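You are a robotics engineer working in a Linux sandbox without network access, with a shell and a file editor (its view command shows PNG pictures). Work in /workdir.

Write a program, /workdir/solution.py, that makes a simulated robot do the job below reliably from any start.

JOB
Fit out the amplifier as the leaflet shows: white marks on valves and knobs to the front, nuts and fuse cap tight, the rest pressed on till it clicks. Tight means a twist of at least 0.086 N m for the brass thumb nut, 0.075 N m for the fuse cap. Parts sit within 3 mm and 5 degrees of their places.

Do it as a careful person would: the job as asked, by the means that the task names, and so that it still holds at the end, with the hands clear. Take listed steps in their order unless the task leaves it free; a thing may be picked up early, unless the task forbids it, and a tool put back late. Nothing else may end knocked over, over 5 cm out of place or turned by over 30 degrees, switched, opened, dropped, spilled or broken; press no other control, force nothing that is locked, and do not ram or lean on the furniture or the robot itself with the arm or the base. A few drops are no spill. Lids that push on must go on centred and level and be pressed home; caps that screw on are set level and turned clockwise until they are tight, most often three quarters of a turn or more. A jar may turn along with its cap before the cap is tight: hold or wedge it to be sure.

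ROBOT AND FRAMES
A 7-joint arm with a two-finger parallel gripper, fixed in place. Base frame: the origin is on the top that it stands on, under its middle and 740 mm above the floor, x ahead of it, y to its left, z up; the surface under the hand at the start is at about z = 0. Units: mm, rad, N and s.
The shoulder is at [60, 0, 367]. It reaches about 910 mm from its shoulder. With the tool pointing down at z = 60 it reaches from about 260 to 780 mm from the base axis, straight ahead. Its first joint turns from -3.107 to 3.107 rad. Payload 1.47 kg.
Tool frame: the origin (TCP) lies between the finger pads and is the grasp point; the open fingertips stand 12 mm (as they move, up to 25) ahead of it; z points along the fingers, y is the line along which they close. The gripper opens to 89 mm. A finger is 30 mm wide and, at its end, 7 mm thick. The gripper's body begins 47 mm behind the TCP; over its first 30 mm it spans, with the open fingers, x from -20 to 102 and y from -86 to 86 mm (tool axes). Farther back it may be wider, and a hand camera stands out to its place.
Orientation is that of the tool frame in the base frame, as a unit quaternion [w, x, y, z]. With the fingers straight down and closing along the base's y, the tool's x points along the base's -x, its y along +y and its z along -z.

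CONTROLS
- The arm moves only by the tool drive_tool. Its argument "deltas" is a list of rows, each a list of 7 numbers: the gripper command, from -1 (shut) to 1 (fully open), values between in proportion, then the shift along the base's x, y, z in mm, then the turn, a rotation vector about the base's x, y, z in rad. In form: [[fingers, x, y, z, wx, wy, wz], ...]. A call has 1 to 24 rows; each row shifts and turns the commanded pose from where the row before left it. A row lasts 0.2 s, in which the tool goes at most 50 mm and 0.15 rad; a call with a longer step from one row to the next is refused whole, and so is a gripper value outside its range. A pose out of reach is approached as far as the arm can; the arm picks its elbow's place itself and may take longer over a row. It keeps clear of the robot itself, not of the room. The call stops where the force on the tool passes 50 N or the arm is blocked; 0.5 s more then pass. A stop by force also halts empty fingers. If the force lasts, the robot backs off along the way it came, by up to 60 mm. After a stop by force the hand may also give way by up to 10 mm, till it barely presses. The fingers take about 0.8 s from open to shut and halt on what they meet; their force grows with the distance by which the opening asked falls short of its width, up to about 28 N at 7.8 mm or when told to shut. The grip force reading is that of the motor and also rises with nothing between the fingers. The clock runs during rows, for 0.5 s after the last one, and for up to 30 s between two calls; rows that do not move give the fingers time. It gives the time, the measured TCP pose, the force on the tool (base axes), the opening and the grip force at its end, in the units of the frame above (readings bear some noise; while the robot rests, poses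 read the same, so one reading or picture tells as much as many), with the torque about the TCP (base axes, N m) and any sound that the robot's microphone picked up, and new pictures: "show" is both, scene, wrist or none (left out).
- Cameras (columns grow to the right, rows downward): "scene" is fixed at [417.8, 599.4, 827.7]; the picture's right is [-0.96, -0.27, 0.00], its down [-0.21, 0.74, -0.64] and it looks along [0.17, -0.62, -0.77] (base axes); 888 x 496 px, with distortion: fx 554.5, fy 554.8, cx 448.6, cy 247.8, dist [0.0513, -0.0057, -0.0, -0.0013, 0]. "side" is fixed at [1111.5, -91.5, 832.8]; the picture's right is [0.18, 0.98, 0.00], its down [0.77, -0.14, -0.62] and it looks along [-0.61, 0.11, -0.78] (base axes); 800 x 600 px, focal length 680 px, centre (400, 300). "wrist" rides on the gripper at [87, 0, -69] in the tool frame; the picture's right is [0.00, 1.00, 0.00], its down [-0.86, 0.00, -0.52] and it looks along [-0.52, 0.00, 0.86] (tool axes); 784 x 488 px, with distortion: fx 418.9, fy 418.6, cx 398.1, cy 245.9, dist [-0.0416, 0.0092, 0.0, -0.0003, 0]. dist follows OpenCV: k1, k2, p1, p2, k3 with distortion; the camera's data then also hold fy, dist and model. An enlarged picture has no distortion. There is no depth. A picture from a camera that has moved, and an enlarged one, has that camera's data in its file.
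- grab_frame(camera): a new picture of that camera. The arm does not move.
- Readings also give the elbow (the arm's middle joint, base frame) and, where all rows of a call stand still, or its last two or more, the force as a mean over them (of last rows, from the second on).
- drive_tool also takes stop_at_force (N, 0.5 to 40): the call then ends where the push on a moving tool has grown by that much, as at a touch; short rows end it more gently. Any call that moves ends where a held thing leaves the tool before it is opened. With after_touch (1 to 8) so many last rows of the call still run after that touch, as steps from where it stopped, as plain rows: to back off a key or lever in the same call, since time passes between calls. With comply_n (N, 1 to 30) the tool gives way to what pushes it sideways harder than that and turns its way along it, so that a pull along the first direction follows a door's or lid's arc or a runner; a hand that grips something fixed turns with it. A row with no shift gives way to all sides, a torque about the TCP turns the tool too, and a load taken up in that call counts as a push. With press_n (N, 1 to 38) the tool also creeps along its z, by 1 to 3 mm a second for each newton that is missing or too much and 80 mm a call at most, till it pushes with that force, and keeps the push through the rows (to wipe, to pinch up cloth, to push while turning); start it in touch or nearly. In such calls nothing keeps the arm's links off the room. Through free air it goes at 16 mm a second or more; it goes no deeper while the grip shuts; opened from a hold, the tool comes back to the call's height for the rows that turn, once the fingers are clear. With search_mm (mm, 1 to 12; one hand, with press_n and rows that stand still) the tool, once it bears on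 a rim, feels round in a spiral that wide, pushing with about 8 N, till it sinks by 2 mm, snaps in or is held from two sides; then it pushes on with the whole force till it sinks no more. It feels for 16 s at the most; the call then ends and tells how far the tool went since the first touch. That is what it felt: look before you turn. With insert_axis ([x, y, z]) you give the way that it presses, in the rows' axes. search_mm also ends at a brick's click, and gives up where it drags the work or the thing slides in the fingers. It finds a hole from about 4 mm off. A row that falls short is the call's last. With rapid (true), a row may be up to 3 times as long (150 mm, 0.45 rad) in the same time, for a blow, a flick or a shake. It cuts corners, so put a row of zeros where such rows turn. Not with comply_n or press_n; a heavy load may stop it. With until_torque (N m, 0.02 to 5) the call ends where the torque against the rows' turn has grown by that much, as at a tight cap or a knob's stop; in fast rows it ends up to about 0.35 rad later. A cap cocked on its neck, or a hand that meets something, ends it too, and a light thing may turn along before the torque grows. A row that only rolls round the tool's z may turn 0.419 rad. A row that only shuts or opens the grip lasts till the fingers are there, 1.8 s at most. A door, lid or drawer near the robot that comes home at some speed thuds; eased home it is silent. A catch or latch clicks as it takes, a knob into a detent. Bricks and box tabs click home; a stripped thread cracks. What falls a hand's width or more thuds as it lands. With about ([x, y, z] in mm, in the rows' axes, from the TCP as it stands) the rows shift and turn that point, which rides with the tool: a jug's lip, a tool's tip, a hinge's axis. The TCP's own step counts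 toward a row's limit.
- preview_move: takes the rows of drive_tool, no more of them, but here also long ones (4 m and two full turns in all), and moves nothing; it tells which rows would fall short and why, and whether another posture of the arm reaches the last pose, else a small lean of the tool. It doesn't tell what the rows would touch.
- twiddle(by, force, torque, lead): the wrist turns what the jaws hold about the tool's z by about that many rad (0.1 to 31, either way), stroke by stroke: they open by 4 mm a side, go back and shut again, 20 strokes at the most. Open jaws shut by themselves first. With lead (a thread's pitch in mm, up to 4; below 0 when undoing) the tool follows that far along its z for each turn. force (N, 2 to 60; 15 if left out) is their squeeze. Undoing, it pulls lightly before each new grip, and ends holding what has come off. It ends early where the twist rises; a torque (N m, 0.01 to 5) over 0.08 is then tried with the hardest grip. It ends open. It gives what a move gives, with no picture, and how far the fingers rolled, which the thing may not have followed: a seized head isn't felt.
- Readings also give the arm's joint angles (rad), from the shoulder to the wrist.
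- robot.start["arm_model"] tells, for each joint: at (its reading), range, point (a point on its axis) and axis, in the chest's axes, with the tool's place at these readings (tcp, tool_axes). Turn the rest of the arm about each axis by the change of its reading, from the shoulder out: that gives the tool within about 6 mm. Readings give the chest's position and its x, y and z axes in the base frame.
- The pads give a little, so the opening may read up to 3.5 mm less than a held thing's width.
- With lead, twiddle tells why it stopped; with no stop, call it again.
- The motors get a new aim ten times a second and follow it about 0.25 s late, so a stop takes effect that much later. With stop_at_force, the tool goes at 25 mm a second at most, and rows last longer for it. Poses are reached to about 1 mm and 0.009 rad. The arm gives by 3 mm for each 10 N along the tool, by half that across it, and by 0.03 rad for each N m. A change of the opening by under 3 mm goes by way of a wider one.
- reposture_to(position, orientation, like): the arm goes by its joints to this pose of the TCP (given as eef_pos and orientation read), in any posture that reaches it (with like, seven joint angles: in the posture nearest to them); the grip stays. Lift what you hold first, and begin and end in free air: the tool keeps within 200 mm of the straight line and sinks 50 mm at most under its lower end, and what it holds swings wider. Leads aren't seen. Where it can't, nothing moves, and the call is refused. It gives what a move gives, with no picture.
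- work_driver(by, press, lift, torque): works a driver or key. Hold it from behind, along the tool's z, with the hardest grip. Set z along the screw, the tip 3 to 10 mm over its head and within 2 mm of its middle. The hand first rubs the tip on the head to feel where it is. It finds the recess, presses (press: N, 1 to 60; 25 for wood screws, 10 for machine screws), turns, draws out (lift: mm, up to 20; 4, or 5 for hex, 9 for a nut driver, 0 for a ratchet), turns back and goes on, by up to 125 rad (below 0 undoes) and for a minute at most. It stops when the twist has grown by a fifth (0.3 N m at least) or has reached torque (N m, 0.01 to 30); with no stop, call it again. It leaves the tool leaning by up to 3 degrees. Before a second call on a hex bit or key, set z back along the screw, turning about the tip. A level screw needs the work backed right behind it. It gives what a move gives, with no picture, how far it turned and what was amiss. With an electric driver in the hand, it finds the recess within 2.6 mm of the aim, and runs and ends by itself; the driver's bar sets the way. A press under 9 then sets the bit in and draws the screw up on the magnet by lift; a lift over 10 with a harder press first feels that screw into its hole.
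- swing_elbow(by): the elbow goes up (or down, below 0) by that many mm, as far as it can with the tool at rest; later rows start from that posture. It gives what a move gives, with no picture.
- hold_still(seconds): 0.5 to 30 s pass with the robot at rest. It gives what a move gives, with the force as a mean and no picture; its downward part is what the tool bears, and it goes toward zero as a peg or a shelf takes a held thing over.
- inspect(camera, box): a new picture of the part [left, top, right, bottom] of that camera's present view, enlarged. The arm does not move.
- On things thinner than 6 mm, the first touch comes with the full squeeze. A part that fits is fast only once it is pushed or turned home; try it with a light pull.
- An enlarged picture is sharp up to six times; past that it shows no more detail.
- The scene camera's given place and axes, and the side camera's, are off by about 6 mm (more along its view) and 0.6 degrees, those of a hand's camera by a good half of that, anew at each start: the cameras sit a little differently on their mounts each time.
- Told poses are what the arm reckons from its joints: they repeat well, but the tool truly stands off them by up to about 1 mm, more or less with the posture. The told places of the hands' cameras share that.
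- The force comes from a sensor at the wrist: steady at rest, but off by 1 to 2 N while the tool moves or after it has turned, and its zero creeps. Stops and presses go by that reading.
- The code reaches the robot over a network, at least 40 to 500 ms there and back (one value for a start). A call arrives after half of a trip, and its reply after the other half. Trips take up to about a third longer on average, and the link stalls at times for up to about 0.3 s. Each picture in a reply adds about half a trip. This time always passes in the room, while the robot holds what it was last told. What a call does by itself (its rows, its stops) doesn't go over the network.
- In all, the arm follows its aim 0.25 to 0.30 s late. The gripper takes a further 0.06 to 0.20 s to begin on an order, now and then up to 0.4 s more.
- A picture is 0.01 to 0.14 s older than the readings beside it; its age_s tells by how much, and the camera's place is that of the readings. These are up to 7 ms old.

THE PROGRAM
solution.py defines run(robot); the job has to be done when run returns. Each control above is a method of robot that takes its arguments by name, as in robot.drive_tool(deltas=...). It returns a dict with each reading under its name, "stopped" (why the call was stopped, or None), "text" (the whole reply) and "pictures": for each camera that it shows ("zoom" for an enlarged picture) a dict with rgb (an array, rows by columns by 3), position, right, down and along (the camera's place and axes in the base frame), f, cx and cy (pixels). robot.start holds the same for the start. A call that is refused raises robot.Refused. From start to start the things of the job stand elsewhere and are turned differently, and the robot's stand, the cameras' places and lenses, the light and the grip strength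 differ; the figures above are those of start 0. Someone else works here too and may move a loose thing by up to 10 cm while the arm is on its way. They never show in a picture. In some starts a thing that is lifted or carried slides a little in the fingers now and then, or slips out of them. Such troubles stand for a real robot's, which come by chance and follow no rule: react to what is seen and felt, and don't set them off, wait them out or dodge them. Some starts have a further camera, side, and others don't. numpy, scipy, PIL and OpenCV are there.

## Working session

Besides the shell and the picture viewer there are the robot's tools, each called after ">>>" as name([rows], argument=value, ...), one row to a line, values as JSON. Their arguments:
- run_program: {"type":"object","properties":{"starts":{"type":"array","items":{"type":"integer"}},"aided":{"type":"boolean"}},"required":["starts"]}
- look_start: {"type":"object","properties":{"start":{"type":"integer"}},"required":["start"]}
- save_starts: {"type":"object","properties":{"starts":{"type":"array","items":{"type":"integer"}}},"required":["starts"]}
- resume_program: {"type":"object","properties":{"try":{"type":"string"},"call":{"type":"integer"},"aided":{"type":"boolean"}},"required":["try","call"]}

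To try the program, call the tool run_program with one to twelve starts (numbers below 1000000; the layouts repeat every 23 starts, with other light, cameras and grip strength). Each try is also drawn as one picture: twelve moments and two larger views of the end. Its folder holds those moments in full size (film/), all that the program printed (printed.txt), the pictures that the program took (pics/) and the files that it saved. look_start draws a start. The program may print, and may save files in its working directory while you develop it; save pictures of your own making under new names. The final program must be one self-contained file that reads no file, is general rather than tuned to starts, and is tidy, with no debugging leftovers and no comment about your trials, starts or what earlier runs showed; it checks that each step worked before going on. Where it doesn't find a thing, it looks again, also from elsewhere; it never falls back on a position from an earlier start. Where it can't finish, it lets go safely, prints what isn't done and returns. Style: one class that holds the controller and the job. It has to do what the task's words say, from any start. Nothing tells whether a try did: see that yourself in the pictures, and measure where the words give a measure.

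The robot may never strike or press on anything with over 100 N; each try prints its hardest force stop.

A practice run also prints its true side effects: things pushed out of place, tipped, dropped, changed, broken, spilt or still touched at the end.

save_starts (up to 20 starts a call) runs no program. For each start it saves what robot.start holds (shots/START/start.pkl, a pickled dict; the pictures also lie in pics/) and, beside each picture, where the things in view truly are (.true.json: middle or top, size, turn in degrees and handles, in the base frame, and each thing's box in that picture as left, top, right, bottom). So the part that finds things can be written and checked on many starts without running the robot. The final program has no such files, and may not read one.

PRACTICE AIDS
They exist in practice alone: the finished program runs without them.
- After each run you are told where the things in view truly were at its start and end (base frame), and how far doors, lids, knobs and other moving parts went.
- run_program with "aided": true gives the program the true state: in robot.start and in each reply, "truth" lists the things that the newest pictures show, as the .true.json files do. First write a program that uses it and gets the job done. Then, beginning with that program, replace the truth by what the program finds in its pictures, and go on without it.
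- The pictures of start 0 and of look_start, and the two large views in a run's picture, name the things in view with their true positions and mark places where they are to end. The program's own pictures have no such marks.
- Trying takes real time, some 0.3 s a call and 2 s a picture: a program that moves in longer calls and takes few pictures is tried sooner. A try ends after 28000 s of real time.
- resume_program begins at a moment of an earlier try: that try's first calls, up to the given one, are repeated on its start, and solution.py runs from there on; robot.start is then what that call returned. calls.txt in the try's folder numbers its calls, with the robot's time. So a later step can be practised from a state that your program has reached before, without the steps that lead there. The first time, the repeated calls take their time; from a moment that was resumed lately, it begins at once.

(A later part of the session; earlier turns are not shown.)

```bash
cd /workdir; sed -n 663,1250p main.py
```

```text
class Fitter:
    """The robot's controller and the job."""

    def __init__(self, robot):
        self.robot = robot
        self.reading = robot.start
        self.aim = self.pose()
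        self.opening = FULL_OPENING
        self.sounds = []
        self.camera_error = np.zeros(6)
        self.mount = None
        self.origin, self.frame = None, None
        self.loose, self.fitted, self.cups = [], [], []
        self.first_views = []
        self.missed = np.zeros(3)
        self.held = None
        self.touched = False
        self.astray = []

    # Moving

    def pose(self):
        w, x, y, z = self.reading["orientation"]
        return np.array(self.reading["eef_pos"], float), Rot.from_quat([x, y, z, w])

    def note(self, reading):
        """Keeps the latest readings and all that has been heard."""
        self.reading = reading
        for line in reading["text"].splitlines():
            if line.startswith("heard"):
                self.sounds.append(line)

    def drive(self, steps, **options):
        """Runs steps of a shift and a turn each; False if they were stopped."""
        grip = float(np.clip(2 * self.opening / FULL_OPENING - 1, -1, 1))
        rows = [[grip, *map(float, step)] for step in steps]
        for first in range(0, len(rows), 24):
            self.note(self.robot.drive_tool(deltas=rows[first:first + 24], show="none", **options))
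            if self.reading["stopped"]:
                break
        if self.held and "left the tool" in self.reading["text"]:
            self.note(self.robot.drive_tool(deltas=[[grip, *STILL]] * 4, show="none"))
            self.reading["stopped"] = True
        if self.held and self.reading["opening"] < 2:
            self.astray.append(self.held.kind)
            self.held, self.aim = None, self.pose()
            raise RuntimeError(f"the {self.astray[-1].name} slipped out of the fingers")
        return not self.reading["stopped"]

    def grip(self, opening):
        self.opening = opening
        self.drive([STILL])

    @staticmethod
    def path(start, goal, stride):
        """Poses from start to goal that turn the wrist the way that it can go."""
        yaw = (wrap(bearing(goal[0]) - bearing(start[0]))
               + wrist_angle(*goal) - wrist_angle(*start))
        rest = (spin(-yaw) * goal[1] * start[1].inv()).as_rotvec()
        count = int(np.ceil(max(np.linalg.norm(goal[0] - start[0]) / stride,
                                (abs(yaw) + np.linalg.norm(rest)) / 0.145, 1)))
        return [(start[0] + share * (goal[0] - start[0]),
                 spin(share * yaw) * Rot.from_rotvec(share * rest) * start[1])
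                for share in np.linspace(0, 1, count + 1)]

    def follow(self, poses, **options):
        """Goes from the present aim through these poses; False if the tool did not get there."""
        steps = [[*(b[0] - a[0]), *(b[1] * a[1].inv()).as_rotvec()]
                 for a, b in zip([self.aim] + poses, poses)]
        free = self.drive(steps, **options)
        self.aim, goal = self.pose(), poses[-1]
        if not free or np.linalg.norm(self.aim[0] - goal[0]) > 3:
            return False
        self.aim = (self.aim[0] + goal[0]) / 2, Rot.concatenate([self.aim[1], goal[1]]).mean()
        return True

    def move(self, point, turn=None, stride=30.0, **options):
        goal = np.array(point, float), self.aim[1] if turn is None else turn
        return self.follow(self.path(self.aim, goal, stride)[1:], **options)

    def rise(self, height, stride=30.0):
        return self.move(self.aim[0] + height * UP, stride=stride)

    def safe_heights(self, poses):
        """Heights at which the hand and its load pass over everything along these poses."""
        hand = hand_points(round(max(self.reading["opening"], self.opening)))
        obstacles, heights = self.obstacles(), []
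        for point, turn in poses:
            body = point + turn.apply(hand)
            if self.held:
                load = self.held.offset + self.held.tilt.apply(hull_points(self.held.kind))
                body = np.vstack([body, point + turn.apply(load) - 8 * UP])
            beside, above = self.gaps(body, obstacles)
            heights.append(point[2] + max(0, 15 - above[beside < 22].min()))
        heights = np.minimum(np.maximum.accumulate(heights),
                             np.maximum.accumulate(heights[::-1])[::-1])
        index = np.arange(len(poses))
        return (heights - 25 * np.abs(index[:, None] - index)).max(axis=1)

    def travel(self, point, turn):
        """Goes to a pose, over whatever stands in the way, with an eye on the elbow."""
        self.unwind()
        route = self.path(self.aim, (point, turn), 30)
        for _ in range(2):
            route = [(within_reach(np.r_[at[:2], height], facing), facing)
                     for (at, facing), height in zip(route, self.safe_heights(route))]
        crossing = [pose for leg in zip(route, route[1:]) for pose in self.path(*leg, 45)[1:]]
        wary = any(elbow_room(*pose) < 70 or pose[1].apply(UP)[2] > -0.8 for pose in route)
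        rows, play = (5, 50) if wary else (24, 80)
        arrived = np.linalg.norm(route[0][0] - self.aim[0]) < 1 or self.move(*route[0])
        for first in range(0, len(crossing), rows):
            self.lift_elbow(play)
            arrived = arrived and self.follow(crossing[first:first + rows])
        if wary:
            self.lift_elbow(play)
        if arrived and np.linalg.norm(route[-1][0] - point) >= 1:
            arrived = self.move(point, turn, 20)
        if not arrived:
            raise RuntimeError("the arm was held up on its way")

    def unwind(self):
        """Takes up the arm's plain posture again if its joints have drifted far from it."""
        if np.abs(self.reading["joint angles"][2:5:2]).max() > (2.0 if self.held else 1.4):
            self.clear_off(300)
            yaw = bearing(self.aim[0])
            self.reposture(SHOULDER + 450 * level(yaw) - 40 * UP, downward(yaw))

    def lift_elbow(self, play):
        """Brings the elbow back on top if it has drifted this far to one side."""
        across = level(bearing(SHOULDER + wrist_place(*self.pose())) + np.pi / 2)
        if abs((self.reading["elbow"] - SHOULDER) @ across) > play:
            self.note(self.robot.swing_elbow(by=200))
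            self.aim = self.pose()

    def clear_off(self, height):
        """Rises over everything near by, and then to this height."""
        self.move(np.r_[self.aim[0][:2], self.safe_heights([self.aim])[0]], stride=10)
        if height > self.aim[0][2]:
            self.move(within_reach(np.r_[self.aim[0][:2], height], self.aim[1]))

    def align(self, point, turn, lever=np.zeros(3)):
        """Corrects a pose until the point at lever on the tool stands true to it."""
        for _ in range(5):
            at, facing = self.pose()
            miss = point + turn.apply(lever) - at - facing.apply(lever)
            twist = (turn * facing.inv()).magnitude()
            if np.linalg.norm(miss[:2]) < 0.4 and abs(miss[2]) < 0.8 and twist < 0.012:
                break
            self.move(point, turn, 4)

    def reposture(self, point, turn):
        """Goes to a pose in free air, in the arm's plain posture if it can."""
        x, y, z, w = turn.as_quat()
        like = np.array(ELBOW_UP) + [bearing(point), 0, 0, 0, 0, 0, -wrist_angle(point, turn)]
        try:
            self.note(self.robot.reposture_to(position=list(map(float, point)), like=like.tolist(),
                                              orientation=[float(w), float(x), float(y), float(z)]))
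            self.aim = self.pose()
        except self.robot.Refused:
            self.move(point, turn)

    # Looking

    def view_of(self, picture):
        """A picture with its camera, put right by what is known of the camera's mount."""
        left, _, right = np.linalg.svd([picture["right"], picture["down"], picture["along"]])
        view = Record(rgb=picture["rgb"], f=picture["f"], told=(picture["position"], left @ right),
                      centre=np.array([picture["cx"], picture["cy"]]))
        view.light = cv2.GaussianBlur((view.rgb.astype("f4") / 255) ** 2.2, (0, 0), 1.0)
        view.smooth = 255 * view.light ** (1 / 2.2)
        return self.remount(view, self.camera_error)

    @staticmethod
    def remount(view, error):
        position, axes = view.told
        view.position = position + error[:3] @ axes
        view.axes = Rot.from_rotvec(error[3:]).as_matrix() @ axes
        return view

    def read_mount(self):
        """Notes where the wrist camera sits on the tool, and its lens."""
        view = self.view_of(self.robot.grab_frame(camera="wrist")["pictures"]["wrist"])
        point, turn = self.pose()
        self.mount = Record(position=turn.inv().apply(view.position - point), f=view.f,
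                            axes=turn.inv().apply(view.axes), centre=view.centre,
                            size=np.array(view.rgb.shape[1::-1]))

    def vantage(self, target, yaw, lean, distance):
        """The tool's pose that has target in the middle of the wrist picture."""
        turn = downward(yaw, lean)
        return target - turn.apply(self.mount.position + distance * self.mount.axes[2]), turn

    def look(self, points):
        """An enlarged wrist picture of the region round these points."""
        point, turn = self.pose()
        pixels = project(self.mount, turn.inv().apply(np.array(points) - point))
        low, high = pixels.min(axis=0) - 8, pixels.max(axis=0) + 8
        half = min(0.5, max(*((high - low) / self.mount.size / 2), 1 / 12)) * self.mount.size
        middle = np.clip((low + high) / 2, half, self.mount.size - half)
        box = [int(round(edge)) for edge in (*(middle - half), *(middle + half))]
        return self.view_of(self.robot.inspect(camera="wrist", box=box)["pictures"]["zoom"])

    # The chassis

    def on_chassis(self, *points):
        return self.origin + self.frame.apply(np.squeeze(points))

    def front(self):
        return self.frame.as_rotvec()[2] - np.pi / 2

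    def likely_spots(self):
        """Where the fixed cameras show something large on a green mat, then the bench at large."""
        for name, picture in self.robot.start["pictures"].items():
            green = is_green(cv2.blur(picture["rgb"], (3, 3))).astype(np.uint8)
            count, labels, stats, _ = cv2.connectedComponentsWithStats(green)
            if name == "wrist" or count < 2:
                continue
            areas = stats[1:, cv2.CC_STAT_AREA]
            mat = np.isin(labels, 1 + np.flatnonzero(areas > areas.max() / 6)).astype(np.uint8)
            hull = cv2.fillConvexPoly(0 * mat, cv2.convexHull(cv2.findNonZero(mat)), 1)
            middle = cv2.minMaxLoc(cv2.distanceTransform(hull & ~mat, cv2.DIST_L2, 5))[3]
            yield on_plane(self.view_of(picture), np.array(middle), PLATE_HEIGHT)
        for radius, angle in product((450, 650), (0, -0.5, 0.5, -1.0, 1.0)):
            yield radius * level(np.float64(angle))

    def spot_sockets(self, view, spot):
        """Sets the chassis frame from the row of four sockets, if the picture shows it."""
        match, points = socket_matches(view, spot, 0.0, 220, 0.5, np.radians([0, 11, 22, 34]))
        peaks = points[(match > 0.6) & (match == cv2.dilate(match, np.ones((41, 41))))]
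        for left, right in product(peaks, peaks):
            length = np.linalg.norm(right - left)
            if abs(length / np.ptp(SOCKET_X) - 1) > 0.1:
                continue
            middle, frame = (left + right) / 2, spin(np.arctan2(*(right - left)[1::-1]))
            row = middle + np.outer(SOCKET_X, right - left) / np.ptp(SOCKET_X)
            misses = np.linalg.norm(row[:, None] - peaks, axis=2).min(axis=1)
            ahead, behind = (np.mean(sample(view.smooth, project(view, middle + frame.apply(
                table((-12, 0, 12), (y - 5, y + 5), [0])))[None])) for y in (-45, 62))
            if behind < ahead and misses.max() < 4:
                self.origin, self.frame = middle - SOCKET_TOP * UP, frame
                return True
        return False

    def find_chassis(self):
        """Looks over the bench, from one place after another, until it sees the sockets."""
        point, _ = self.pose()
        self.move(within_reach(np.r_[point[:2], max(point[2], 350)], self.aim[1]))
        for spot in self.likely_spots():
            spot[2] = MAT_THICKNESS + PLATE_HEIGHT + SOCKET_TOP
            yaw = bearing(spot)
            point, turn = self.vantage(spot - 50 * level(yaw), yaw, 0.25, 370)
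            self.reposture(within_reach(point, turn), turn)
            if self.spot_sockets(self.look(spot + 150 * level(np.arange(8) * np.pi / 4)), spot):
                return
        raise RuntimeError("the amplifier was not found")

    def sight_sockets(self, view):
        """(view, place in the row, pixel) for each socket that the picture shows."""
        for x in SOCKET_X:
            match, points = socket_matches(view, self.on_chassis([x, 0, SOCKET_TOP]),
                                           self.front(), 27, 0.25)
            if match.max() > 0.72:
                peak = np.maximum(match - 0.9 * match.max(), 0)
                yield view, x, project(view, np.tensordot(peak, points, 2) / peak.sum())

    def adjust(self, sightings):
        """Solves for the chassis frame and the camera's mount; returns each sighting's misfit."""
        def misses(values):
            row = spin(values[9]) * self.frame
            gaps = [on_plane(self.remount(view, values[:6]), pixel, values[8] + SOCKET_TOP)
                    - values[6:9] - row.apply([x, 0, 0]) for view, x, pixel in sightings]
            return np.r_[np.array(gaps)[:, :2].ravel(), values[:3] * 0.05, values[3:6] * 30]

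        fit = least_squares(misses, np.r_[self.camera_error, self.origin, 0], x_scale="jac",
                            loss="soft_l1", f_scale=0.3)
        self.camera_error, self.origin = fit.x[:6], fit.x[6:9]
        self.frame = spin(fit.x[9]) * self.frame
        return np.linalg.norm(fit.fun[:-6].reshape(-1, 2), axis=1)

    def calibrate(self):
        """Looks at the sockets from several sides."""
        sightings = []
        row = [[x, y, SOCKET_TOP] for x in (-108, 108) for y in (-18, 18)]
        stations = [(0, -2.4, 0.1), (0, -1.6, 0.45), (-60, -0.8, 0.1), (-105, 0, 0),
                    (0, 0, 0.5), (105, 0, 0), (0, 0, -0.1), (-30, 1.3, 0.2)]
        for x, yaw, lean in stations:
            pose = self.vantage(self.on_chassis([x, 0, SOCKET_TOP]), self.front() + yaw, lean,
                                205 + 40 * lean)
            if reachable(*pose):
                self.travel(*pose)
                sightings += self.sight_sockets(self.look(self.on_chassis(*row)))
        if len(sightings) >= 10:
            sightings = [each for each, miss in zip(sightings, self.adjust(sightings)) if miss < 1]
        if len(sightings) < 10 or self.adjust(sightings).mean() > 0.8:
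            raise RuntimeError("the amplifier could not be measured")
< truncated lines 296-309 >
...         yield point, turn

    def circle_round(self, target):
        """Goes to places close over target, each on another side of it."""
        eyes, obstacles = [], self.obstacles()
        for aside, lean, distance in product((0, 2.1, -2.1, 1.2, -1.2, 2.6, -2.6), (0.1, 0.4),
                                             (180, 220, 260)):
            pose = self.vantage(target, bearing(target) + aside, lean, distance)
            ray = pose[1].apply(self.mount.axes[2])
            if (reachable(*pose) and all(np.linalg.norm(ray - other) > 0.4 for other in eyes)
                    and self.clearance(pose, FULL_OPENING, obstacles) > 60):
                eyes.append(ray)
                self.opening = FULL_OPENING
                self.travel(*pose)
                yield

    def side_of(self, point):
        return np.sign((point - self.origin) @ self.frame.apply([1, 0, 0]))

    def overlook(self, side, first):
        """Pictures of one side of the chassis, or of its middle, from three viewpoints."""
        middle = self.on_chassis([side * 260, -10, -PLATE_HEIGHT])
        corners = middle + self.frame.apply(table((-200, 200), (-170, 170), [0]))
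        views = []
        self.opening = FULL_OPENING
        for pose in (list(self.viewpoints(middle, 380 if side else 420)) * 3)[first:first + 3]:
            self.travel(*pose)
            views.append(self.look(corners))
            if len(self.first_views) < 9:
                self.first_views.append(
                    Record(pose=pose, middle=middle, corners=corners, view=views[-1]))
        return views, middle

    def scan(self, side, first):
        """What seems to stand on this side of the chassis."""
        views, middle = self.overlook(side, first)
        digests = [digest(view, middle) for view in views]
        steps = np.arange(-520, 521, TILE)
        tiles = table(steps, steps, [-PLATE_HEIGHT])
        x, y, _ = self.frame.inv().apply(tiles).T
        beside = (side * x > -TILE / 2) & (side * x < 470) & (np.abs(y + 15) < 200)
        tiles = self.origin + tiles[beside & ((np.abs(x) > 115) | (np.abs(y - 8) > 80))]
        return [part for kind in LEAFLET if self.count(kind, self.fitted) < len(kind.seats)
                for part in spot_parts(kind, views, digests, tiles, self.frame)]

    @staticmethod
    def count(kind, parts):
        return sum(part.kind is kind for part in parts)

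    def lacks(self, kind):
        """Whether a part of this kind is not accounted for."""
        return self.count(kind, self.loose + self.fitted) < len(kind.seats)

    def accept(self, found):
        """Takes the likeliest of these finds for the loose parts."""
        self.loose = []
        for part in sorted(found, key=lambda part: -part.score):
            free = all(np.linalg.norm(part.origin - other.origin) > footprint(part.kind)
                       + footprint(other.kind) - 2 for other in self.loose)
            free &= all(cup is part.kind.cup or np.linalg.norm(part.origin - origin) > cup.radius
                        for origin, cup in self.cups)
            if free and self.lacks(part.kind) and (part.score > LIKELY or not part.stands):
                self.loose.append(part)
                self.note_cup(part)

    def note_cup(self, part):
        if part.kind.cup and part.stands:
            self.cups = [(origin, cup) for origin, cup in self.cups
                         if np.linalg.norm(origin - part.origin) > 15]
            self.cups.append((part.origin, part.kind.cup))

    def survey(self, sides, wanted):
        """Finds the loose parts; looks from elsewhere while any of the wanted kinds is missing."""
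        found = [part for part in self.loose if self.side_of(part.origin) not in sides]
        for first in (0, 3, 6):
            for side in sides:
                found += self.scan(side, first)
            self.accept(part for part in found
                        if first or np.linalg.norm(part.origin - self.missed) > 6)
            if self.touched:
                self.search(wanted[0])
            if not any(map(self.lacks, wanted)):
                return
            sides = (1, -1)

    def look_at(self, kind, origin, turn, margin=8, upto=np.inf):
        """An enlarged picture of a part, up to this height on it."""
        points = np.minimum(hull_points(kind), [np.inf, np.inf, upto])
        return self.look(origin + turn.apply(points + margin * unit(points - points.mean(axis=0))))

    def sight(self, part):
        """Puts a loose part's place right from close by."""
        kind = part.kind
        view = self.look_at(kind, part.origin, part.turn, 14)
        origin, turn, score = settle(kind, standing(kind), view, part.origin, part.turn)
        if score < 0.38 or is_bare(kind, [digest(view, origin)], origin, turn):
            self.missed = part.origin
            raise RuntimeError(f"the {kind.name} is no longer where it was")
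        part.origin, part.turn = origin, turn
        self.note_cup(part)
        if kind.mark:
            angle, plain = find_mark(kind, view, origin, turn)
            part.mark_seen |= plain > PLAIN_MARK
            part.turn = turn * spin(angle * (plain > PLAIN_MARK))
        if kind in self.astray and not kind.cup:
            shape = joined(kind, kind.fallen)
            upended = settle(kind, shape, view, origin + kind.height * UP, turn * FLIP, 2.5)
            if upended[2] > settle(kind, shape, view, origin, turn, 2.5)[2] + 0.08:
                part.origin, part.turn, part.stands = *upended[:2], False

    def floor(self, points, without=None):
        """These points, brought down onto whatever is known to be under them."""
        obstacles = self.obstacles(without)
        beside, _ = self.gaps(points, obstacles)
        return np.c_[points[:, :2], np.where(beside <= 0, obstacles[:, 5], -np.inf).max(axis=1)]

    def resting_places(self, kind, point):
        """Where the lowest point of a part may be that has been seen near this point."""
        steps = np.arange(-1, 1.01, 0.1) * (12 + kind.height / 5)
        floor = self.floor(point + table(steps, steps, [0]))
        spots = np.vstack([floor + rise * UP for rise in range(-12, 19, 6)])
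        return spots[spots[:, 2] > min(floor[:, 2].min(), self.origin[2]) - 1]

    def behind(self, view, patch, height):
        """The point, this high over whatever is under it, that a patch of the picture shows."""
        pixel = np.argwhere(patch).mean(axis=0)[::-1]
        ray = np.array([on_plane(view, pixel, z) for z in self.origin[2] + np.arange(80, -70, -2)])
        return ray[np.argmax(ray[:, 2] < self.floor(ray)[:, 2] + height)]

    def identify(self, kind, point, view, patch):
        """How a part of this kind lies at the point that a patch of the picture shows, or None."""
        box = point + (24 + 0.55 * kind.height) * np.vstack([np.eye(3), -np.eye(3)])
        views = [self.look(box) for _ in islice(self.circle_round(point), 3)]
        if not views:
            return None
        parts = [part for part in fit_fallen(kind, views, self.resting_places(kind, point))
                 if part.score > 0.43 and silhouette(view, [part], 3)[patch].mean() > 0.55]
        for part in parts:
            hull = part.origin + part.turn.apply(hull_points(kind))
            part.origin[2] += max(0, self.floor(hull)[:, 2].min() - hull[:, 2].min())
        return max(parts, key=lambda part: part.score, default=None)

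    def search_seat(self, kind):
        """Looks whether a missing part has fallen onto its own seat."""
        seat = self.on_chassis([*kind.seats[self.count(kind, self.fitted)], kind.rest])
        matches = [self.seat_match(kind, seat, self.frame)
                   for _ in islice(self.circle_round(seat), 2)]
        scores, heights = np.array(matches or [(0, 0)]).T
        if scores.min() > 0.42 and np.ptp(heights) < 4:
            origin = seat + max(0, heights.mean()) * UP
            self.loose.append(Record(kind=kind, origin=origin, turn=self.frame,
                                     score=scores.mean(), stands=True, mark_seen=False))

    def search(self, kind):
        """Looks for a missing part wherever the bench has changed since the first look at it."""
        tried, here = [], self.aim[0]
        if kind in self.astray and self.lacks(kind):
            self.search_seat(kind)
        for first in sorted(self.first_views, key=lambda each: np.linalg.norm(each.middle - here)):
            if not self.lacks(kind) or len(tried) > 7:
                return
            self.opening = FULL_OPENING
            self.travel(*first.pose)
            view = self.look(first.corners)
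            known = [part for part in self.loose + self.fitted
                     if part.kind is not COVER or kind.tints[0][0] == "black"]
            known += [Record(kind=cup, origin=origin, turn=self.frame) for origin, cup in self.cups]
            hidden = silhouette(view, known, 6)
            for patch in new_patches(kind, first.view, view, self.origin[2] - 30, hidden):
                point = self.behind(view, patch, kind.radius + min(kind.half))
                on_bench = self.frame.inv().apply(point - self.origin)[1] < LEAFLET_FOOT
                untried = all(np.linalg.norm(point - spot) > 12 for spot in tried)
                if on_bench and untried and self.lacks(kind):
                    tried.append(point)
                    self.loose += filter(None, [self.identify(kind, point, view, patch)])

    # Planning

    def obstacles(self, without=None):
        """Rows of x, y, half length, half width, corner radius, top and yaw, in the base frame."""
        yaw = self.frame.as_rotvec()[2]
        rows = [(*self.on_chassis([x, y, 0])[:2], *size, self.origin[2] + top, yaw)
                for x, y, *size, top in FIXTURES]
        rows += [(*origin[:2], 0, 0, cup.radius, origin[2] + cup.height, 0)
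                 for origin, cup in self.cups]
        rows += [bulk(part) for part in self.loose + self.fitted if part is not without]
        return np.array(rows)

    @staticmethod
    def gaps(points, obstacles):
        """How far each point is beside, and how far above, each obstacle."""
        x, y, length, width, radius, top, yaw = obstacles.T
        dx, dy, cos, sin = points[:, :1] - x, points[:, 1:2] - y, np.cos(yaw), np.sin(yaw)
        beside = np.hypot(np.maximum(np.abs(dx * cos + dy * sin) - length, 0),
                          np.maximum(np.abs(dy * cos - dx * sin) - width, 0)) - radius
        return beside, points[:, 2:] - top

    def clearance(self, pose, opening, obstacles):
        """The room round the hand; heights are known better, so they count threefold."""
        beside, above = self.gaps(pose[0] + pose[1].apply(hand_points(round(opening))), obstacles)
        return np.maximum(beside, 3 * above).min()

    def hindrance(self, pose, opening, obstacles, least=3.0):
        """What speaks against working at this pose and rising from it, as a cost."""
        raised = pose[0] + 100 * UP, pose[1]
        if not (reachable(*pose) and reachable(*raised)):
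            return np.inf
        room = self.clearance(pose, opening, obstacles)
        reach = min(spare_reach(*pose), spare_reach(*raised))
        return (RULED_OUT * (room < least) + 100 * (room < 3) + 4 * max(0, 12 - room)
                + 0.1 * max(0, 30 - room) + 0.3 * max(0, 25 - reach))

    @staticmethod
    def grasp_pose(kind, origin, yaw, lean, width):
        """The tool's pose with the part's axis between the pads."""
        turn = downward(yaw, lean)
        across = np.clip(-20 * np.sin(lean), -9, 9)
        height = max(kind.tips, 3.2 + (16 - abs(across)) * abs(np.sin(lean)))
        return origin + height * UP - turn.apply([across, 0, fingertip(width)]), turn

    @staticmethod
    def in_hand(pose, origin, turn):
        """A part's offset and tilt in the frame of the tool at this pose."""
        return pose[1].inv().apply(origin - pose[0]), pose[1].inv() * turn

    @staticmethod
    def bringing(offset, tilt, origin, turn):
        """The tool's pose that brings a part, held like this, to origin and turn."""
        facing = turn * tilt.inv()
        return origin - facing.apply(offset), facing

    def best_seating(self, kind, offset, tilt, width, seat, obstacles, least=3.0):
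        """The least cost of setting a part, held like this, on its seat, and its turn there."""
        options = []
        liked = self.stroke_range(kind, seat, obstacles)[1] if kind.thread else self.front()
        for angle in np.arange(0, 6.28, 7 if kind.mark else np.pi if kind is COVER else np.pi / 18):
            turn = self.frame * spin(angle)
            pose = self.bringing(offset, tilt, seat, turn)
            cost = (100 if kind.thread else 1) * abs(wrap(heading(pose[1]) - liked))
            options.append((cost + self.hindrance(pose, width + 8, obstacles, least), turn))
        return min(options, key=lambda option: option[0])

    def best_grasp(self, part, seat):
        """The way to take the part that suits both where it stands and its seat, or None."""
        if not part.stands:
            return None
        kind, obstacles = part.kind, self.obstacles(part)
        facing = part.turn.as_rotvec()[2] - np.pi / 2
        if kind is COVER:
            sides = [(facing + i * np.pi / 2, 54 if i % 2 else 70, 5 * (i % 2)) for i in range(4)]
        elif kind.mark:
            span = 0.9 if kind.cup else np.pi
            sides = [(facing + turn, kind.width, 8 * abs(turn))
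                     for turn in np.arange(-span, span + 0.01, 0.15)]
        else:
            sides = [(self.front() + turn, kind.width, abs(turn))
                     for turn in np.radians(np.arange(-180, 180, 10))]
        ways = []
        for (yaw, width, cost), lean in product(sides, LEANS):
            pose = self.grasp_pose(kind, part.origin, yaw, lean, width)
            opening = min(FULL_OPENING, max(width, 2 * kind.radius) + 12)
            cost += (300 if kind.thread else 90) * abs(lean)
            ways.append(Record(pose=pose, yaw=yaw, lean=lean, width=width, opening=opening,
                               cost=cost + self.hindrance(pose, opening, obstacles)))
        ways.sort(key=lambda way: way.cost)
        best, seatings = None, {}
        for way in ways:
            if way.cost > RULED_OUT or best and way.cost > best.cost:
                break
            key = way.lean, way.yaw if kind.mark or kind is COVER else None
            if key not in seatings:
                hold = self.in_hand(way.pose, part.origin, part.turn)
                seatings[key] = self.best_seating(kind, *hold, way.width, seat, obstacles)[0]
            way.cost += seatings[key]
            if way.cost < (best.cost if best else RULED_OUT):
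                best = way
        return best

    def free_spots(self, obstacles):
        """Places on the mat that have room and lie away from its edges, each with its cost."""
```

```bash
cd /workdir; sed -n 1250,1837p main.py
```

```text
        """Places on the mat that have room and lie away from its edges, each with its cost."""
        places = table(range(-336, 337, 14), range(-100, 83, 14), [-PLATE_HEIGHT])
        spots = self.on_chassis(*places)
        beside, above = self.gaps(spots, obstacles)
        costs = (0.5 * (60 - np.where(above < -1, beside + 0.3 * above, 60).min(axis=1))
                 + 0.1 * np.abs(places[:, 1] + 20)
                 + 0.05 * np.abs(np.linalg.norm(spots[:, :2], axis=1) - 500))
        for _ in range(8):
            yield costs.min(), spots[costs.argmin()]
            costs[np.linalg.norm(spots - spots[costs.argmin()], axis=1) < 45] = RULED_OUT

    def empty_cups(self, kind, obstacles):
        """The places of this kind's cups that have nothing in them, each with its cost."""
        for origin, cup in self.cups:
            taller = obstacles[obstacles[:, 5] > origin[2] + cup.height + 1]
            if cup == kind.cup and self.gaps(origin[None], taller)[0].min() > 3:
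                yield 0, origin

    def best_setting(self, part, way, obstacles):
        """Where to set down a part that is taken in this way: the cost, its origin and its turn."""
        kind, attitude = part.kind, downward(0, way.last_lean) * way.tilt
        in_cup = kind.cup and not way.lying
        spots = self.empty_cups(kind, obstacles) if in_cup else self.free_spots(obstacles)
        laid = ways_to_lift(kind, np.zeros(3), attitude) if way.lying else []
        rightings = {id(each.tilt): each for each in reversed(laid) if not each.lying}
        best = np.inf, None, None
        for (cost, spot), yaw in product(spots, np.arange(0, 6.28, np.pi / 12)):
            facing = downward(yaw, way.last_lean)
            turn = facing * way.tilt
            hull = turn.apply(hull_points(kind))
            origin = spot - np.r_[turn.apply(UP)[:2] * kind.height / 2, hull[:, 2].min()]
            pose = origin + way.drop * UP - facing.apply(way.offset), facing
            if part.mark_seen or kind is COVER and not way.lying:
                cost += 10 * (turn * self.frame.inv()).magnitude()
            if cost < best[0]:
                cost += self.hindrance(pose, way.opening, obstacles)
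            if cost < best[0] and not in_cup:
                beside, above = self.gaps(origin + hull, obstacles)
                cost += RULED_OUT * (beside[above < -1].min() < 8)
            if cost < best[0] and way.lying:
                cost += min((each.cost + self.hindrance(
                    self.bringing(each.offset, each.tilt, origin, turn), each.opening, obstacles)
                    for each in rightings.values()), default=np.inf)
            best = min(best, (cost, origin, turn), key=lambda option: option[0])
        return best

    def best_move(self, part):
        """The best way to bring a part to a free place, or None."""
        obstacles = self.obstacles(part)
        best, settings = None, {}
        for way in ways_to_lift(part.kind, part.origin, part.turn):
            bound = best.cost if best else RULED_OUT
            if way.cost > bound:
                break
            cost, way.opening = min(
                (self.hindrance(way.pose, opening, obstacles, 0.5) + cost, opening)
                for opening, cost in ((way.opening, 0), (way.opening - 5, 40)))
            way.cost += cost
            if way.cost > bound or self.clearance(way.pose, way.width, obstacles) < 0.5:
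                continue
            key = round(way.last_lean, 2), way.lying, way.width
            if settings.get(key, 0) + way.cost < bound:
                settings[key], way.origin, way.turn = self.best_setting(part, way, obstacles)
                way.cost += settings[key]
                best = way if way.cost < bound else best
        return best

    def best_push(self, part):
        """The pose and the stroke with which shut fingers push a fallen part along to more room."""
        obstacles, middle = self.obstacles(part), middle_of(part)
        hull = part.origin + part.turn.apply(hull_points(part.kind))
        lengthwise = np.arctan2(*part.turn.apply(UP)[1::-1])
        for length, course in product((25, 50, 75, 100, 125), (lengthwise, lengthwise + np.pi)):
            ahead, strokes = level(course), np.outer(np.linspace(0, length, 6), level(course))
            beside, above = self.gaps(np.vstack(hull + strokes[:, None]), obstacles)
            uneven = np.ptp(self.floor(middle + strokes, part)[:, 2]) > 1
            if uneven or (beside[above < -4] < -3).any():
                continue
            behind = middle + (((hull - middle) @ ahead).min() - 20) * ahead
            behind[2] = max(hull[:, 2].min() + 1.5, middle[2] - 7)
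            turns = [downward(course + i * np.pi / 2, lean)
                     for i, lean in product(range(4), (0, 0.3, -0.3))]
            poses = [(behind + aside * np.cross(UP, ahead) - fingertip(0) * turn.apply(UP), turn)
                     for turn, aside in product(turns, (0, 6, -6, 12, -12))]
            costs = [max(self.hindrance((point + stroke, turn), 0, obstacles, 0.5)
                         for stroke in strokes) for point, turn in poses]
            if min(costs) < RULED_OUT:
                with supposing(part, part.origin + strokes[-1], part.turn):
                    if self.best_move(part):
                        return poses[np.argmin(costs)], strokes[-1] + 10 * ahead
        return None

    def frees(self, part, seat, other, way):
        """Whether moving the other part in this way brings the part nearer to being taken."""
        if other is part and not part.stands:
            return True
        with supposing(other, way.origin, way.turn):
            return not way.lying and (self.best_grasp(part, seat)
                                      or other is not part and self.best_move(part))

    # Taking

    def descend(self, pose, part):
        """Lowers the open fingers round a part, and stops at a touch."""
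        if not self.move(*pose, 5, stop_at_force=4) and self.aim[0][2] > pose[0][2] + 1.5:
            raise RuntimeError(f"the fingers met something on the way down to the {part.kind.name}")

    def shift(self, part, way):
        """Carries a part, however it lies, to the free place that way names."""
        point, facing = way.pose
        self.opening = way.opening
        self.travel(np.r_[point[:2], self.safe_heights([way.pose])[0]], facing)
        if part.stands:
            planned = part.origin
            with suppress(RuntimeError):
                self.sight(part)
            if not part.stands:
                return
            point = point + part.origin - planned
        self.align(np.r_[point[:2], self.aim[0][2]], facing)
        if part.kind is FUSE and not part.stands:
            self.move(point - 5 * UP, facing, 3, stop_at_force=3)
            self.rise(1)
        else:
            self.descend((point, facing), part)
            self.align(point, facing)
        self.close_on(part, part.origin, facing * way.tilt, way.width - 1)
        if not self.move(self.aim[0] + 25 * UP, stride=5, stop_at_force=14):
            self.release()
            raise RuntimeError(f"the {part.kind.name} does not come free")
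        part.origin, part.turn = way.origin, way.turn
        part.stands, part.mark_seen = not way.lying, False
        self.move(self.aim[0] + 25 * UP, stride=5, stop_at_force=20)
        self.measure_hold(knocked=True)
        self.set_down()
        self.clear_off(0)
        if way.lying:
            self.find_again(part)

    def push(self, part, pose, stroke):
        """Pushes a fallen part along with shut fingers."""
        self.opening = 0.0
        self.travel(np.r_[pose[0][:2], self.safe_heights([pose])[0]], pose[1])
        self.descend(pose, part)
        self.move(pose[0] + stroke, stride=5, stop_at_force=6)
        self.move(self.aim[0] - 5 * unit(stroke))
        self.clear_off(self.aim[0][2] + 60)
        self.find_again(part)

    def find_again(self, part):
        """Forgets where a part lay and looks for it anew."""
        self.loose = [other for other in self.loose if other is not part]
        self.search(part.kind)

    def make_room(self, part, seat):
        """Stands the part up where the hand can take it, or moves a neighbour out of the way."""
        def distance(other):
            return np.linalg.norm((middle_of(other) - middle_of(part))[:2])

        near = [other for other in self.loose if distance(other) < 130]
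        near.sort(key=lambda other: (other.stands and bool(other.kind.cup), distance(other)))
        for other in near:
            way = self.best_move(other)
            if way and self.frees(part, seat, other, way):
                return self.shift(other, way)
        push = None if part.stands else self.best_push(part)
        if not push:
            raise RuntimeError(f"there is no room to take the {part.kind.name}")
        return self.push(part, *push)

    def approach(self, kind, seat):
        """Brings the open fingers over a loose part of this kind; returns it and the grasp."""
        for _ in range(12):
            parts = [part for part in self.loose if part.kind is kind]
            if not parts:
                raise RuntimeError(f"no {kind.name} was found")
            part = min(parts, key=lambda part: (part.stands, np.linalg.norm(part.origin - seat)))
            way, planned = self.best_grasp(part, seat), part.turn
            if not way:
                self.make_room(part, seat)
                continue
            self.opening = way.opening
            self.travel(way.pose[0] + kind.lift * UP, way.pose[1])
            self.sight(part)
            if not part.stands:
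                continue
            turned = (part.turn * planned.inv()).as_rotvec()[2]
            if not kind.mark or part.mark_seen and abs(turned) < 0.2:
                way.pose = self.grasp_pose(kind, part.origin, way.yaw + turned, way.lean, way.width)
                return part, way
            if not part.mark_seen:
                part.turn = spin(1.4) * part.turn
        raise RuntimeError(f"the {kind.name} could not be got at")

    def close_on(self, part, origin, turn, width):
        """Shuts the fingers on a part of this width, which stands at origin and turn."""
        self.touched = True
        self.grip(0)
        if abs(self.reading["opening"] - width) > 3:
            raise RuntimeError(f"the fingers did not close on the {part.kind.name}")
        part.width = self.reading["opening"]
        part.offset, part.tilt = self.in_hand(self.pose(), origin, turn)
        part.offset[1] = 0
        self.loose = [other for other in self.loose if other is not part]
        self.held = part

    def take(self, kind, seat):
        """Picks up the loose part of this kind that stands nearest to the seat."""
        part, way = self.approach(kind, seat)
        self.move(np.r_[way.pose[0][:2], self.aim[0][2]], way.pose[1])
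        self.descend(way.pose, part)
        self.sight(part)
        self.align(*self.grasp_pose(kind, part.origin, heading(way.pose[1]), way.lean, way.width))
        self.close_on(part, part.origin, part.turn, way.width - 1)
        self.rise(25, 5)
        if self.measure_hold() > 5:
            raise RuntimeError(f"the {kind.name} slid in the fingers")

    def measure_hold(self, knocked=False):
        """Finds from a picture how the held part sits in the fingers; returns how far it has slid.

        A part slides along the fingers or swings between the pads; only a knock shifts it across.
        """
        part, kind = self.held, self.held.kind
        point, facing = pose = self.pose()
        origin, turn = point + facing.apply(part.offset), facing * part.tilt
        if turn.apply(UP)[2] < 0.9:
            return 0.0
        shape = joined(kind, kind.fallen) if kind is FUSE else kind
        view = self.look_at(kind, origin - 5 * UP, turn, 14, upto=45 if kind.mark else np.inf)
        digested = digest(view, origin, 3 if kind is FUSE else 1.5)
        closing = facing.apply([0, 1, 0])
        axes = np.array([np.cross(closing, UP), closing, UP])
        pads = point + facing.apply([0, 0, fingertip(part.width) - 8])
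        slides = np.outer(range(-8, 27), facing.apply(UP))

        def refine(origin, turn, across, along, swing):
            spread = [across, 0.4, along, 0.004, swing, 0.005 * (kind is COVER)]
            return fit_pose(shape, [view], origin, turn, spread, axes,
                            pivot=turn.inv().apply(pads - origin))

        starts = []
        for angle in np.arange(-4, 5) * (0.06 if knocked else 0.03):
            swing = Rot.from_rotvec(angle * closing)
            start = pads + swing.apply(origin - pads), swing * turn
            scores = edge_match(shape, digested, *start, slides)
            starts.append((scores.max() - 0.2 * abs(angle),
                           start[0] + slides[scores.argmax()], start[1]))
        starts.sort(key=lambda start: -start[0])
        far = max((refine(*start[1:], 0.2, 3, 0.03) for start in starts[:3]),
                  key=lambda fit: fit[2] - (fit[1] * turn.inv()).magnitude())
        near = refine(origin, turn, 0.7 if knocked else 0.3, 0.5, 0.02)
        has_slid = far[2] > near[2] + 0.17 and np.linalg.norm(far[0] - origin) > 1.5
        found, turn, _ = far if has_slid else near
        if part.mark_seen:
            angle, plain = find_mark(kind, view, found, turn)
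            turn = turn * spin(angle * (plain > PLAIN_MARK))
        part.offset, part.tilt = self.in_hand(pose, found, turn)
        return np.linalg.norm(found - origin)

    # Fitting

    def foot(self):
        """Where the held part's origin is now."""
        point, facing = self.pose()
        return point + facing.apply(self.held.offset)

    def hover(self, seat, turn):
        """Carries the held part to just over a seat."""
        part = self.held
        beside, above = self.gaps(seat + turn.apply(hull_points(part.kind)), self.obstacles())
        over = seat + (5 - above[beside < 1].min()) * UP
        twist = (self.pose()[1] * part.tilt * turn.inv()).magnitude()
        if np.linalg.norm((self.foot() - seat)[:2]) > 8 or twist > 0.3:
            self.travel(*self.bringing(part.offset, part.tilt, over + 18 * UP, turn))
            self.measure_hold()
            self.move(*self.bringing(part.offset, part.tilt, over, turn), 5, stop_at_force=4)
            self.measure_hold()

    def gap(self, seat):
        """How high the held part stands over a seat."""
        return self.foot()[2] - seat[2]

    def lower(self, seat, turn, force):
        """Lowers the held part onto its seat until it meets this force."""
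        pose = self.bringing(self.held.offset, self.held.tilt, seat - (3 + 0.3 * force) * UP, turn)
        self.move(*pose, 1.5, stop_at_force=force)

    def insert(self, seat, turn, mouth):
        """Brings the held part's foot into a seat whose mouth is this high."""
        part = self.held
        inside = mouth - (2 if part.kind.thread else 4)
        pose = self.bringing(part.offset, part.tilt, seat + (mouth + 3) * UP, turn)
        if self.gap(seat) > mouth + 8:
            self.align(np.r_[pose[0][:2], self.aim[0][2]], pose[1], part.offset)
            self.move(*pose, 5, stop_at_force=4)
        if mouth + 1 < self.gap(seat) < mouth + 8:
            self.align(*pose, part.offset)
            self.lower(seat, turn, 4)
        if self.gap(seat) > inside:
            self.measure_hold(knocked=True)
            self.lower(seat, turn, 9)
        if inside < self.gap(seat) < mouth + 4:
            self.drive([STILL] * 2, press_n=10, search_mm=4, insert_axis=[0, 0, -1])
            self.relax()
        if self.gap(seat) > inside or np.linalg.norm((self.foot() - seat)[:2]) > 5.5:
            raise RuntimeError(f"the {part.kind.name} does not go into its seat")

    def relax(self):
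        """Gives way to whatever pushes the hand sideways."""
        force, moment = (np.hypot(*self.reading[name][:2]) for name in ("force", "moment"))
        if force > 2.5 or moment > 0.25:
            self.drive([STILL] * 2, comply_n=1)
        self.aim = self.pose()

    def clicked(self, since):
        """Whether a catch has taken since then, and has not let go again."""
        sounds = re.findall("snap|pop", " ".join(self.sounds[since:]))
        return sounds[-1:] == ["snap"]

    def press_home(self, seat, since):
        """Pushes the held part down until it clicks or, if it has no catch, rests on its seat."""
        kind = self.held.kind
        for force in (8, 16, 24):
            if self.clicked(since) if kind.catch else self.gap(seat) < 1.5:
                return
            depth = max(self.gap(seat), 0) + 3 + 0.3 * force
            self.move(self.aim[0] - depth * UP, stride=1.5, stop_at_force=force)
        if self.gap(seat) > (3 if kind.catch else 1.5) and not self.clicked(since):
            raise RuntimeError(f"the {kind.name} does not go home")

    def mark_error(self, kind, seat, turn):
        """By how much the mark of the part under the hand is off the front."""
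        if kind.cup:
            self.move(*self.grasp_pose(kind, seat + kind.lift * UP, self.front(), 0, kind.width))
        view = self.look_at(kind, seat, turn, 4, upto=45)
        origin, turn, _ = fit_pose(kind, [view], seat, turn, [0.7, 0.7, 0.3, 0, 0, 0])
        angle, plain = find_mark(kind, view, origin, turn)
        return angle if plain > PLAIN_MARK else 0.0

    def press_on(self, seat, turn, since):
        """Presses the held part home and lets go, again while it is not fast or its mark is off.

        A part that is not fast is taken higher up, in case the fingertips have met the plate.
        """
        part, kind = self.held, self.held.kind
        for _ in range(5):
            self.press_home(seat, since)
            self.release()
            point, facing = self.pose()
            self.rise(kind.lift, 8)
            error = self.mark_error(kind, seat, turn) if kind.mark else 0.0
            fast = self.clicked(since) or not kind.catch
            if fast and abs(error) < MARK_PLAY:
                return
            self.move(point + kind.lift * UP, facing)
            self.move(point + (0 if fast else 2) * UP, facing, 5, stop_at_force=4)
            self.close_on(part, seat, turn * spin(error), part.width)
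            if abs(error) >= MARK_PLAY:
                since = len(self.sounds)
                self.rise(5, 1)
                self.measure_hold()
                self.align(*self.bringing(part.offset, part.tilt, self.foot(), turn), part.offset)
        raise RuntimeError(f"the {kind.name} does not stay as it should")

    def release(self):
        """Lets go of the held part without dragging it."""
        part, self.held = self.held, None
        self.relax()
        self.grip(min(FULL_OPENING, part.width + 8))

    def stroke_range(self, kind, seat, obstacles):
        """The widest span of yaws through which the hand can turn a part on its seat."""
        spans = [[]]
        for yaw in bearing(seat) + np.arange(-2.6, 2.61, 0.05):
            pose = self.grasp_pose(kind, seat, yaw, 0, kind.width)
            if self.clearance(pose, kind.width + 6, obstacles) > 4:
                spans[-1].append(yaw)
            else:
                spans.append([])
        span = max(spans, key=len)
        if len(span) < 8:
            raise RuntimeError(f"there is no room to turn the {kind.name}")
        return span[0], span[-1]

    def yaw(self):
        point, turn = self.pose()
        return bearing(point) + wrist_angle(point, turn)

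    def roll(self, angle, step=0.4, **options):
        """Turns the upright tool about its own axis; False if that was stopped."""
        count = int(np.ceil(abs(angle) / step + 1e-9))
        free = self.drive([[0, 0, 0, 0, 0, angle / count]] * count, **options)
        self.aim = self.pose()
        return free

    def tighten(self, thread, width, last):
        """Turns on in small steps with the hardest grip; returns the highest twist.

        The sensor's zero shifts as the wrist turns, so it is read with open fingers at both ends.
        """
        twists = [self.reading["moment"][2]]
        self.grip(0)
        while (len(twists) < 14 and self.yaw() > last
               and np.mean(twists[-2:]) < twists[0] + thread.aim + 0.01):
            self.roll(-0.045)
            twists.append(self.reading["moment"][2])
        self.grip(width + 7)
        twists -= np.linspace(twists[0], self.reading["moment"][2], len(twists))
        return np.convolve(twists, [0.5, 0.5]).max()

    def test_thread(self, thread, width, last):
        """Turns on over a whole rib of the knurl, and further while it bears; True once tight."""
        twists = []
        while self.yaw() > last + 0.15 and (len(twists) < 2 or max(twists[-2:]) > 0.05):
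            twists.append(self.tighten(thread, width, last))
            if twists[-1] >= thread.aim or sum(twist > 1.25 * thread.tight for twist in twists) > 1:
                return True
        return False

    def take_upright(self, part, seat):
        """Takes a part that sits on its thread, with the hand upright and set for a stroke."""
        kind, origin = part.kind, np.r_[seat[:2], part.origin[2]]
        first = self.stroke_range(kind, seat, self.obstacles(part))[1]
        pose = self.grasp_pose(kind, origin, first, 0, kind.width)
        self.opening = kind.width + 10
        self.travel(pose[0] + kind.lift * UP, pose[1])
        self.descend(pose, part)
        self.align(*pose)
        self.close_on(part, origin, self.frame, kind.width - 1)

    def screw_on(self, seat):
        """Turns the held part down its thread, stroke by stroke, until it is tight."""
        part, kind, thread = self.held, self.held.kind, self.held.kind.thread
        last, first = self.stroke_range(kind, seat, self.obstacles())
        if self.pose()[1].apply(UP)[2] > -0.9994 or not last + 0.1 < self.yaw() < first + 0.3:
            part.origin = self.foot()
            self.release()
            self.rise(kind.lift, 8)
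            self.take_upright(part, seat)
        width, lead = part.width, thread.pitch / (2 * np.pi)
        left = self.gap(seat) - lead * (self.yaw() - last)
        self.roll(last - self.yaw(), 0.25, press_n=3, until_torque=0.2)
        self.held = None
        for stroke in range(int((left + 5) / lead / (first - last))):
            self.grip(width + 7)
            self.roll(first - self.yaw())
            pose = self.grasp_pose(kind, seat + max(0, left) * UP, first, 0, kind.width)
            self.move(*pose)
            self.align(*pose)
            if left < 0.7 and self.test_thread(thread, width, last):
                return
            self.grip(width - 3)
            if abs(self.reading["opening"] - width) > 2:
                raise RuntimeError(f"the {kind.name} is not on its thread")
            self.roll(last - self.yaw(), until_torque=0.2, **({} if stroke else {"press_n": 3}))
            left -= lead * (first - self.yaw())
        raise RuntimeError(f"the {kind.name} does not get tight")

    def seat_match(self, kind, seat, turn):
        """How well the picture shows a part over its seat, and how high over it."""
        heights = np.arange(-3, 16)
        digested = digest(self.look_at(kind, seat, turn), seat, 3 if kind is FUSE else 1.5)
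        scores = edge_match(kind, digested, seat, turn, np.outer(heights, UP))
        return scores.max(), heights[scores.argmax()]

    def seems_seated(self, kind, seat, turn):
        score, height = self.seat_match(kind, seat, turn)
        return score > 0.35 and height <= 3

    def check_seat(self, kind, seat, turn):
        """Counts the part as fitted if it is seen at its place, from here or from elsewhere."""
        self.fitted.append(Record(kind=kind, origin=seat, turn=self.frame))
        if not (self.seems_seated(kind, seat, turn)
                or any(self.seems_seated(kind, seat, turn) for _ in self.circle_round(seat))):
            self.fitted.pop()
            raise RuntimeError(f"the {kind.name} does not sit at its place")

    def seating(self, seat):
        """The turn with which the held part is best set on its seat."""
        part = self.held
        cost, turn = self.best_seating(part.kind, part.offset, part.tilt, part.width, seat,
                                       self.obstacles(), 1.0)
        if cost > RULED_OUT:
            raise RuntimeError(f"there is no room to set the {part.kind.name} down")
        return turn

    def fit(self, kind, seat):
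        """Takes a part, brings it onto its seat, makes it fast and checks it."""
        mouth, turn, since = kind.entry - kind.rest, self.frame, len(self.sounds)
        begun = [part for part in self.loose if part.kind is kind and kind.thread and part.stands
                 and np.linalg.norm(part.origin - seat) < mouth - 1]
        if begun:
            self.take_upright(begun[0], seat)
        else:
            self.take(kind, seat)
            turn, since = self.seating(seat), len(self.sounds)
            self.hover(seat, turn)
            self.seating(seat)
            self.insert(seat, turn, mouth)
        if kind.thread:
            self.screw_on(seat)
            self.rise(kind.lift, 8)
        else:
            self.press_on(seat, turn, since)
        self.check_seat(kind, seat, turn)

    def set_down(self):
        """Sets the held part down at the place that it is to have among the loose parts."""
        part, cup = self.held, self.held.kind.cup
        self.hover(part.origin, part.turn)
        if cup and part.stands:
            self.insert(part.origin, part.turn, cup.height)
        self.lower(part.origin, part.turn, 3)
        self.release()
        self.loose.append(part)

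    def put_back(self):
        """Sets the held part down where it was taken from or, once away, at a free place."""
        part = self.held
        if np.linalg.norm((self.foot() - part.origin)[:2]) > 8:
            self.move(self.aim[0] + 25 * UP, stride=5, stop_at_force=20)
            self.measure_hold(knocked=True)
            x, _, z = part.tilt.apply(UP)
            way = Record(offset=part.offset, tilt=part.tilt, opening=part.width + 8, drop=2,
                         lying=False, last_lean=np.arctan2(x, -z))
            cost, origin, turn = self.best_setting(part, way, self.obstacles())
            if cost < RULED_OUT and part.stands:
                part.origin, part.turn = origin, turn
        self.set_down()

    def recover(self, kind):
        """Frees the hand and looks again."""
        self.aim = self.pose()
        if self.held:
            self.put_back()
            return
        if self.lacks(kind):
            self.astray.append(kind)
        self.grip(min(FULL_OPENING, max(self.opening, self.reading["opening"] + 8)))
        self.clear_off(0)
        self.survey((self.side_of(self.aim[0]),), [kind])
        if not self.count(kind, self.loose):
            raise LookupError(f"the {kind.name} is nowhere to be found")

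    def carry_out(self, kind, seat):
        """Fits one part, with a new start after each trouble."""
        for attempt in range(7):
            try:
                if attempt:
                    self.recover(kind)
                return self.fit(kind, seat)
            except (RuntimeError, self.robot.Refused) as trouble:
                print(f"Trouble: {trouble}.")
        raise RuntimeError(f"the {kind.name} could not be fitted")

    def withdraw(self):
        """Sets down whatever is still held, and takes the hand clear."""
        self.aim = self.pose()
        with suppress(RuntimeError, self.robot.Refused):
            if self.held:
                self.put_back()
        with suppress(RuntimeError):
            if self.held:
                self.move(self.aim[0] - 250 * UP, stride=5, stop_at_force=3)
        self.held = None
        self.grip(min(FULL_OPENING, self.reading["opening"] + 8))
        if self.frame is not None:
            self.clear_off(280)

    def run(self):
        steps = [(kind, [x, y, kind.rest]) for kind in LEAFLET for x, y in kind.seats]
        try:
            self.read_mount()
            self.find_chassis()
            self.calibrate()
            self.overlook(0, 0)
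            self.survey((1, -1), LEAFLET)
            for kind, place in steps:
                self.carry_out(kind, self.on_chassis(place))
        except Exception as trouble:
            print(f"Stopped: {trouble}.")
            print("Not done:", ", ".join(kind.name for kind, _ in steps[len(self.fitted):]))
        self.withdraw()


def run(robot):
    Fitter(robot).run()
```

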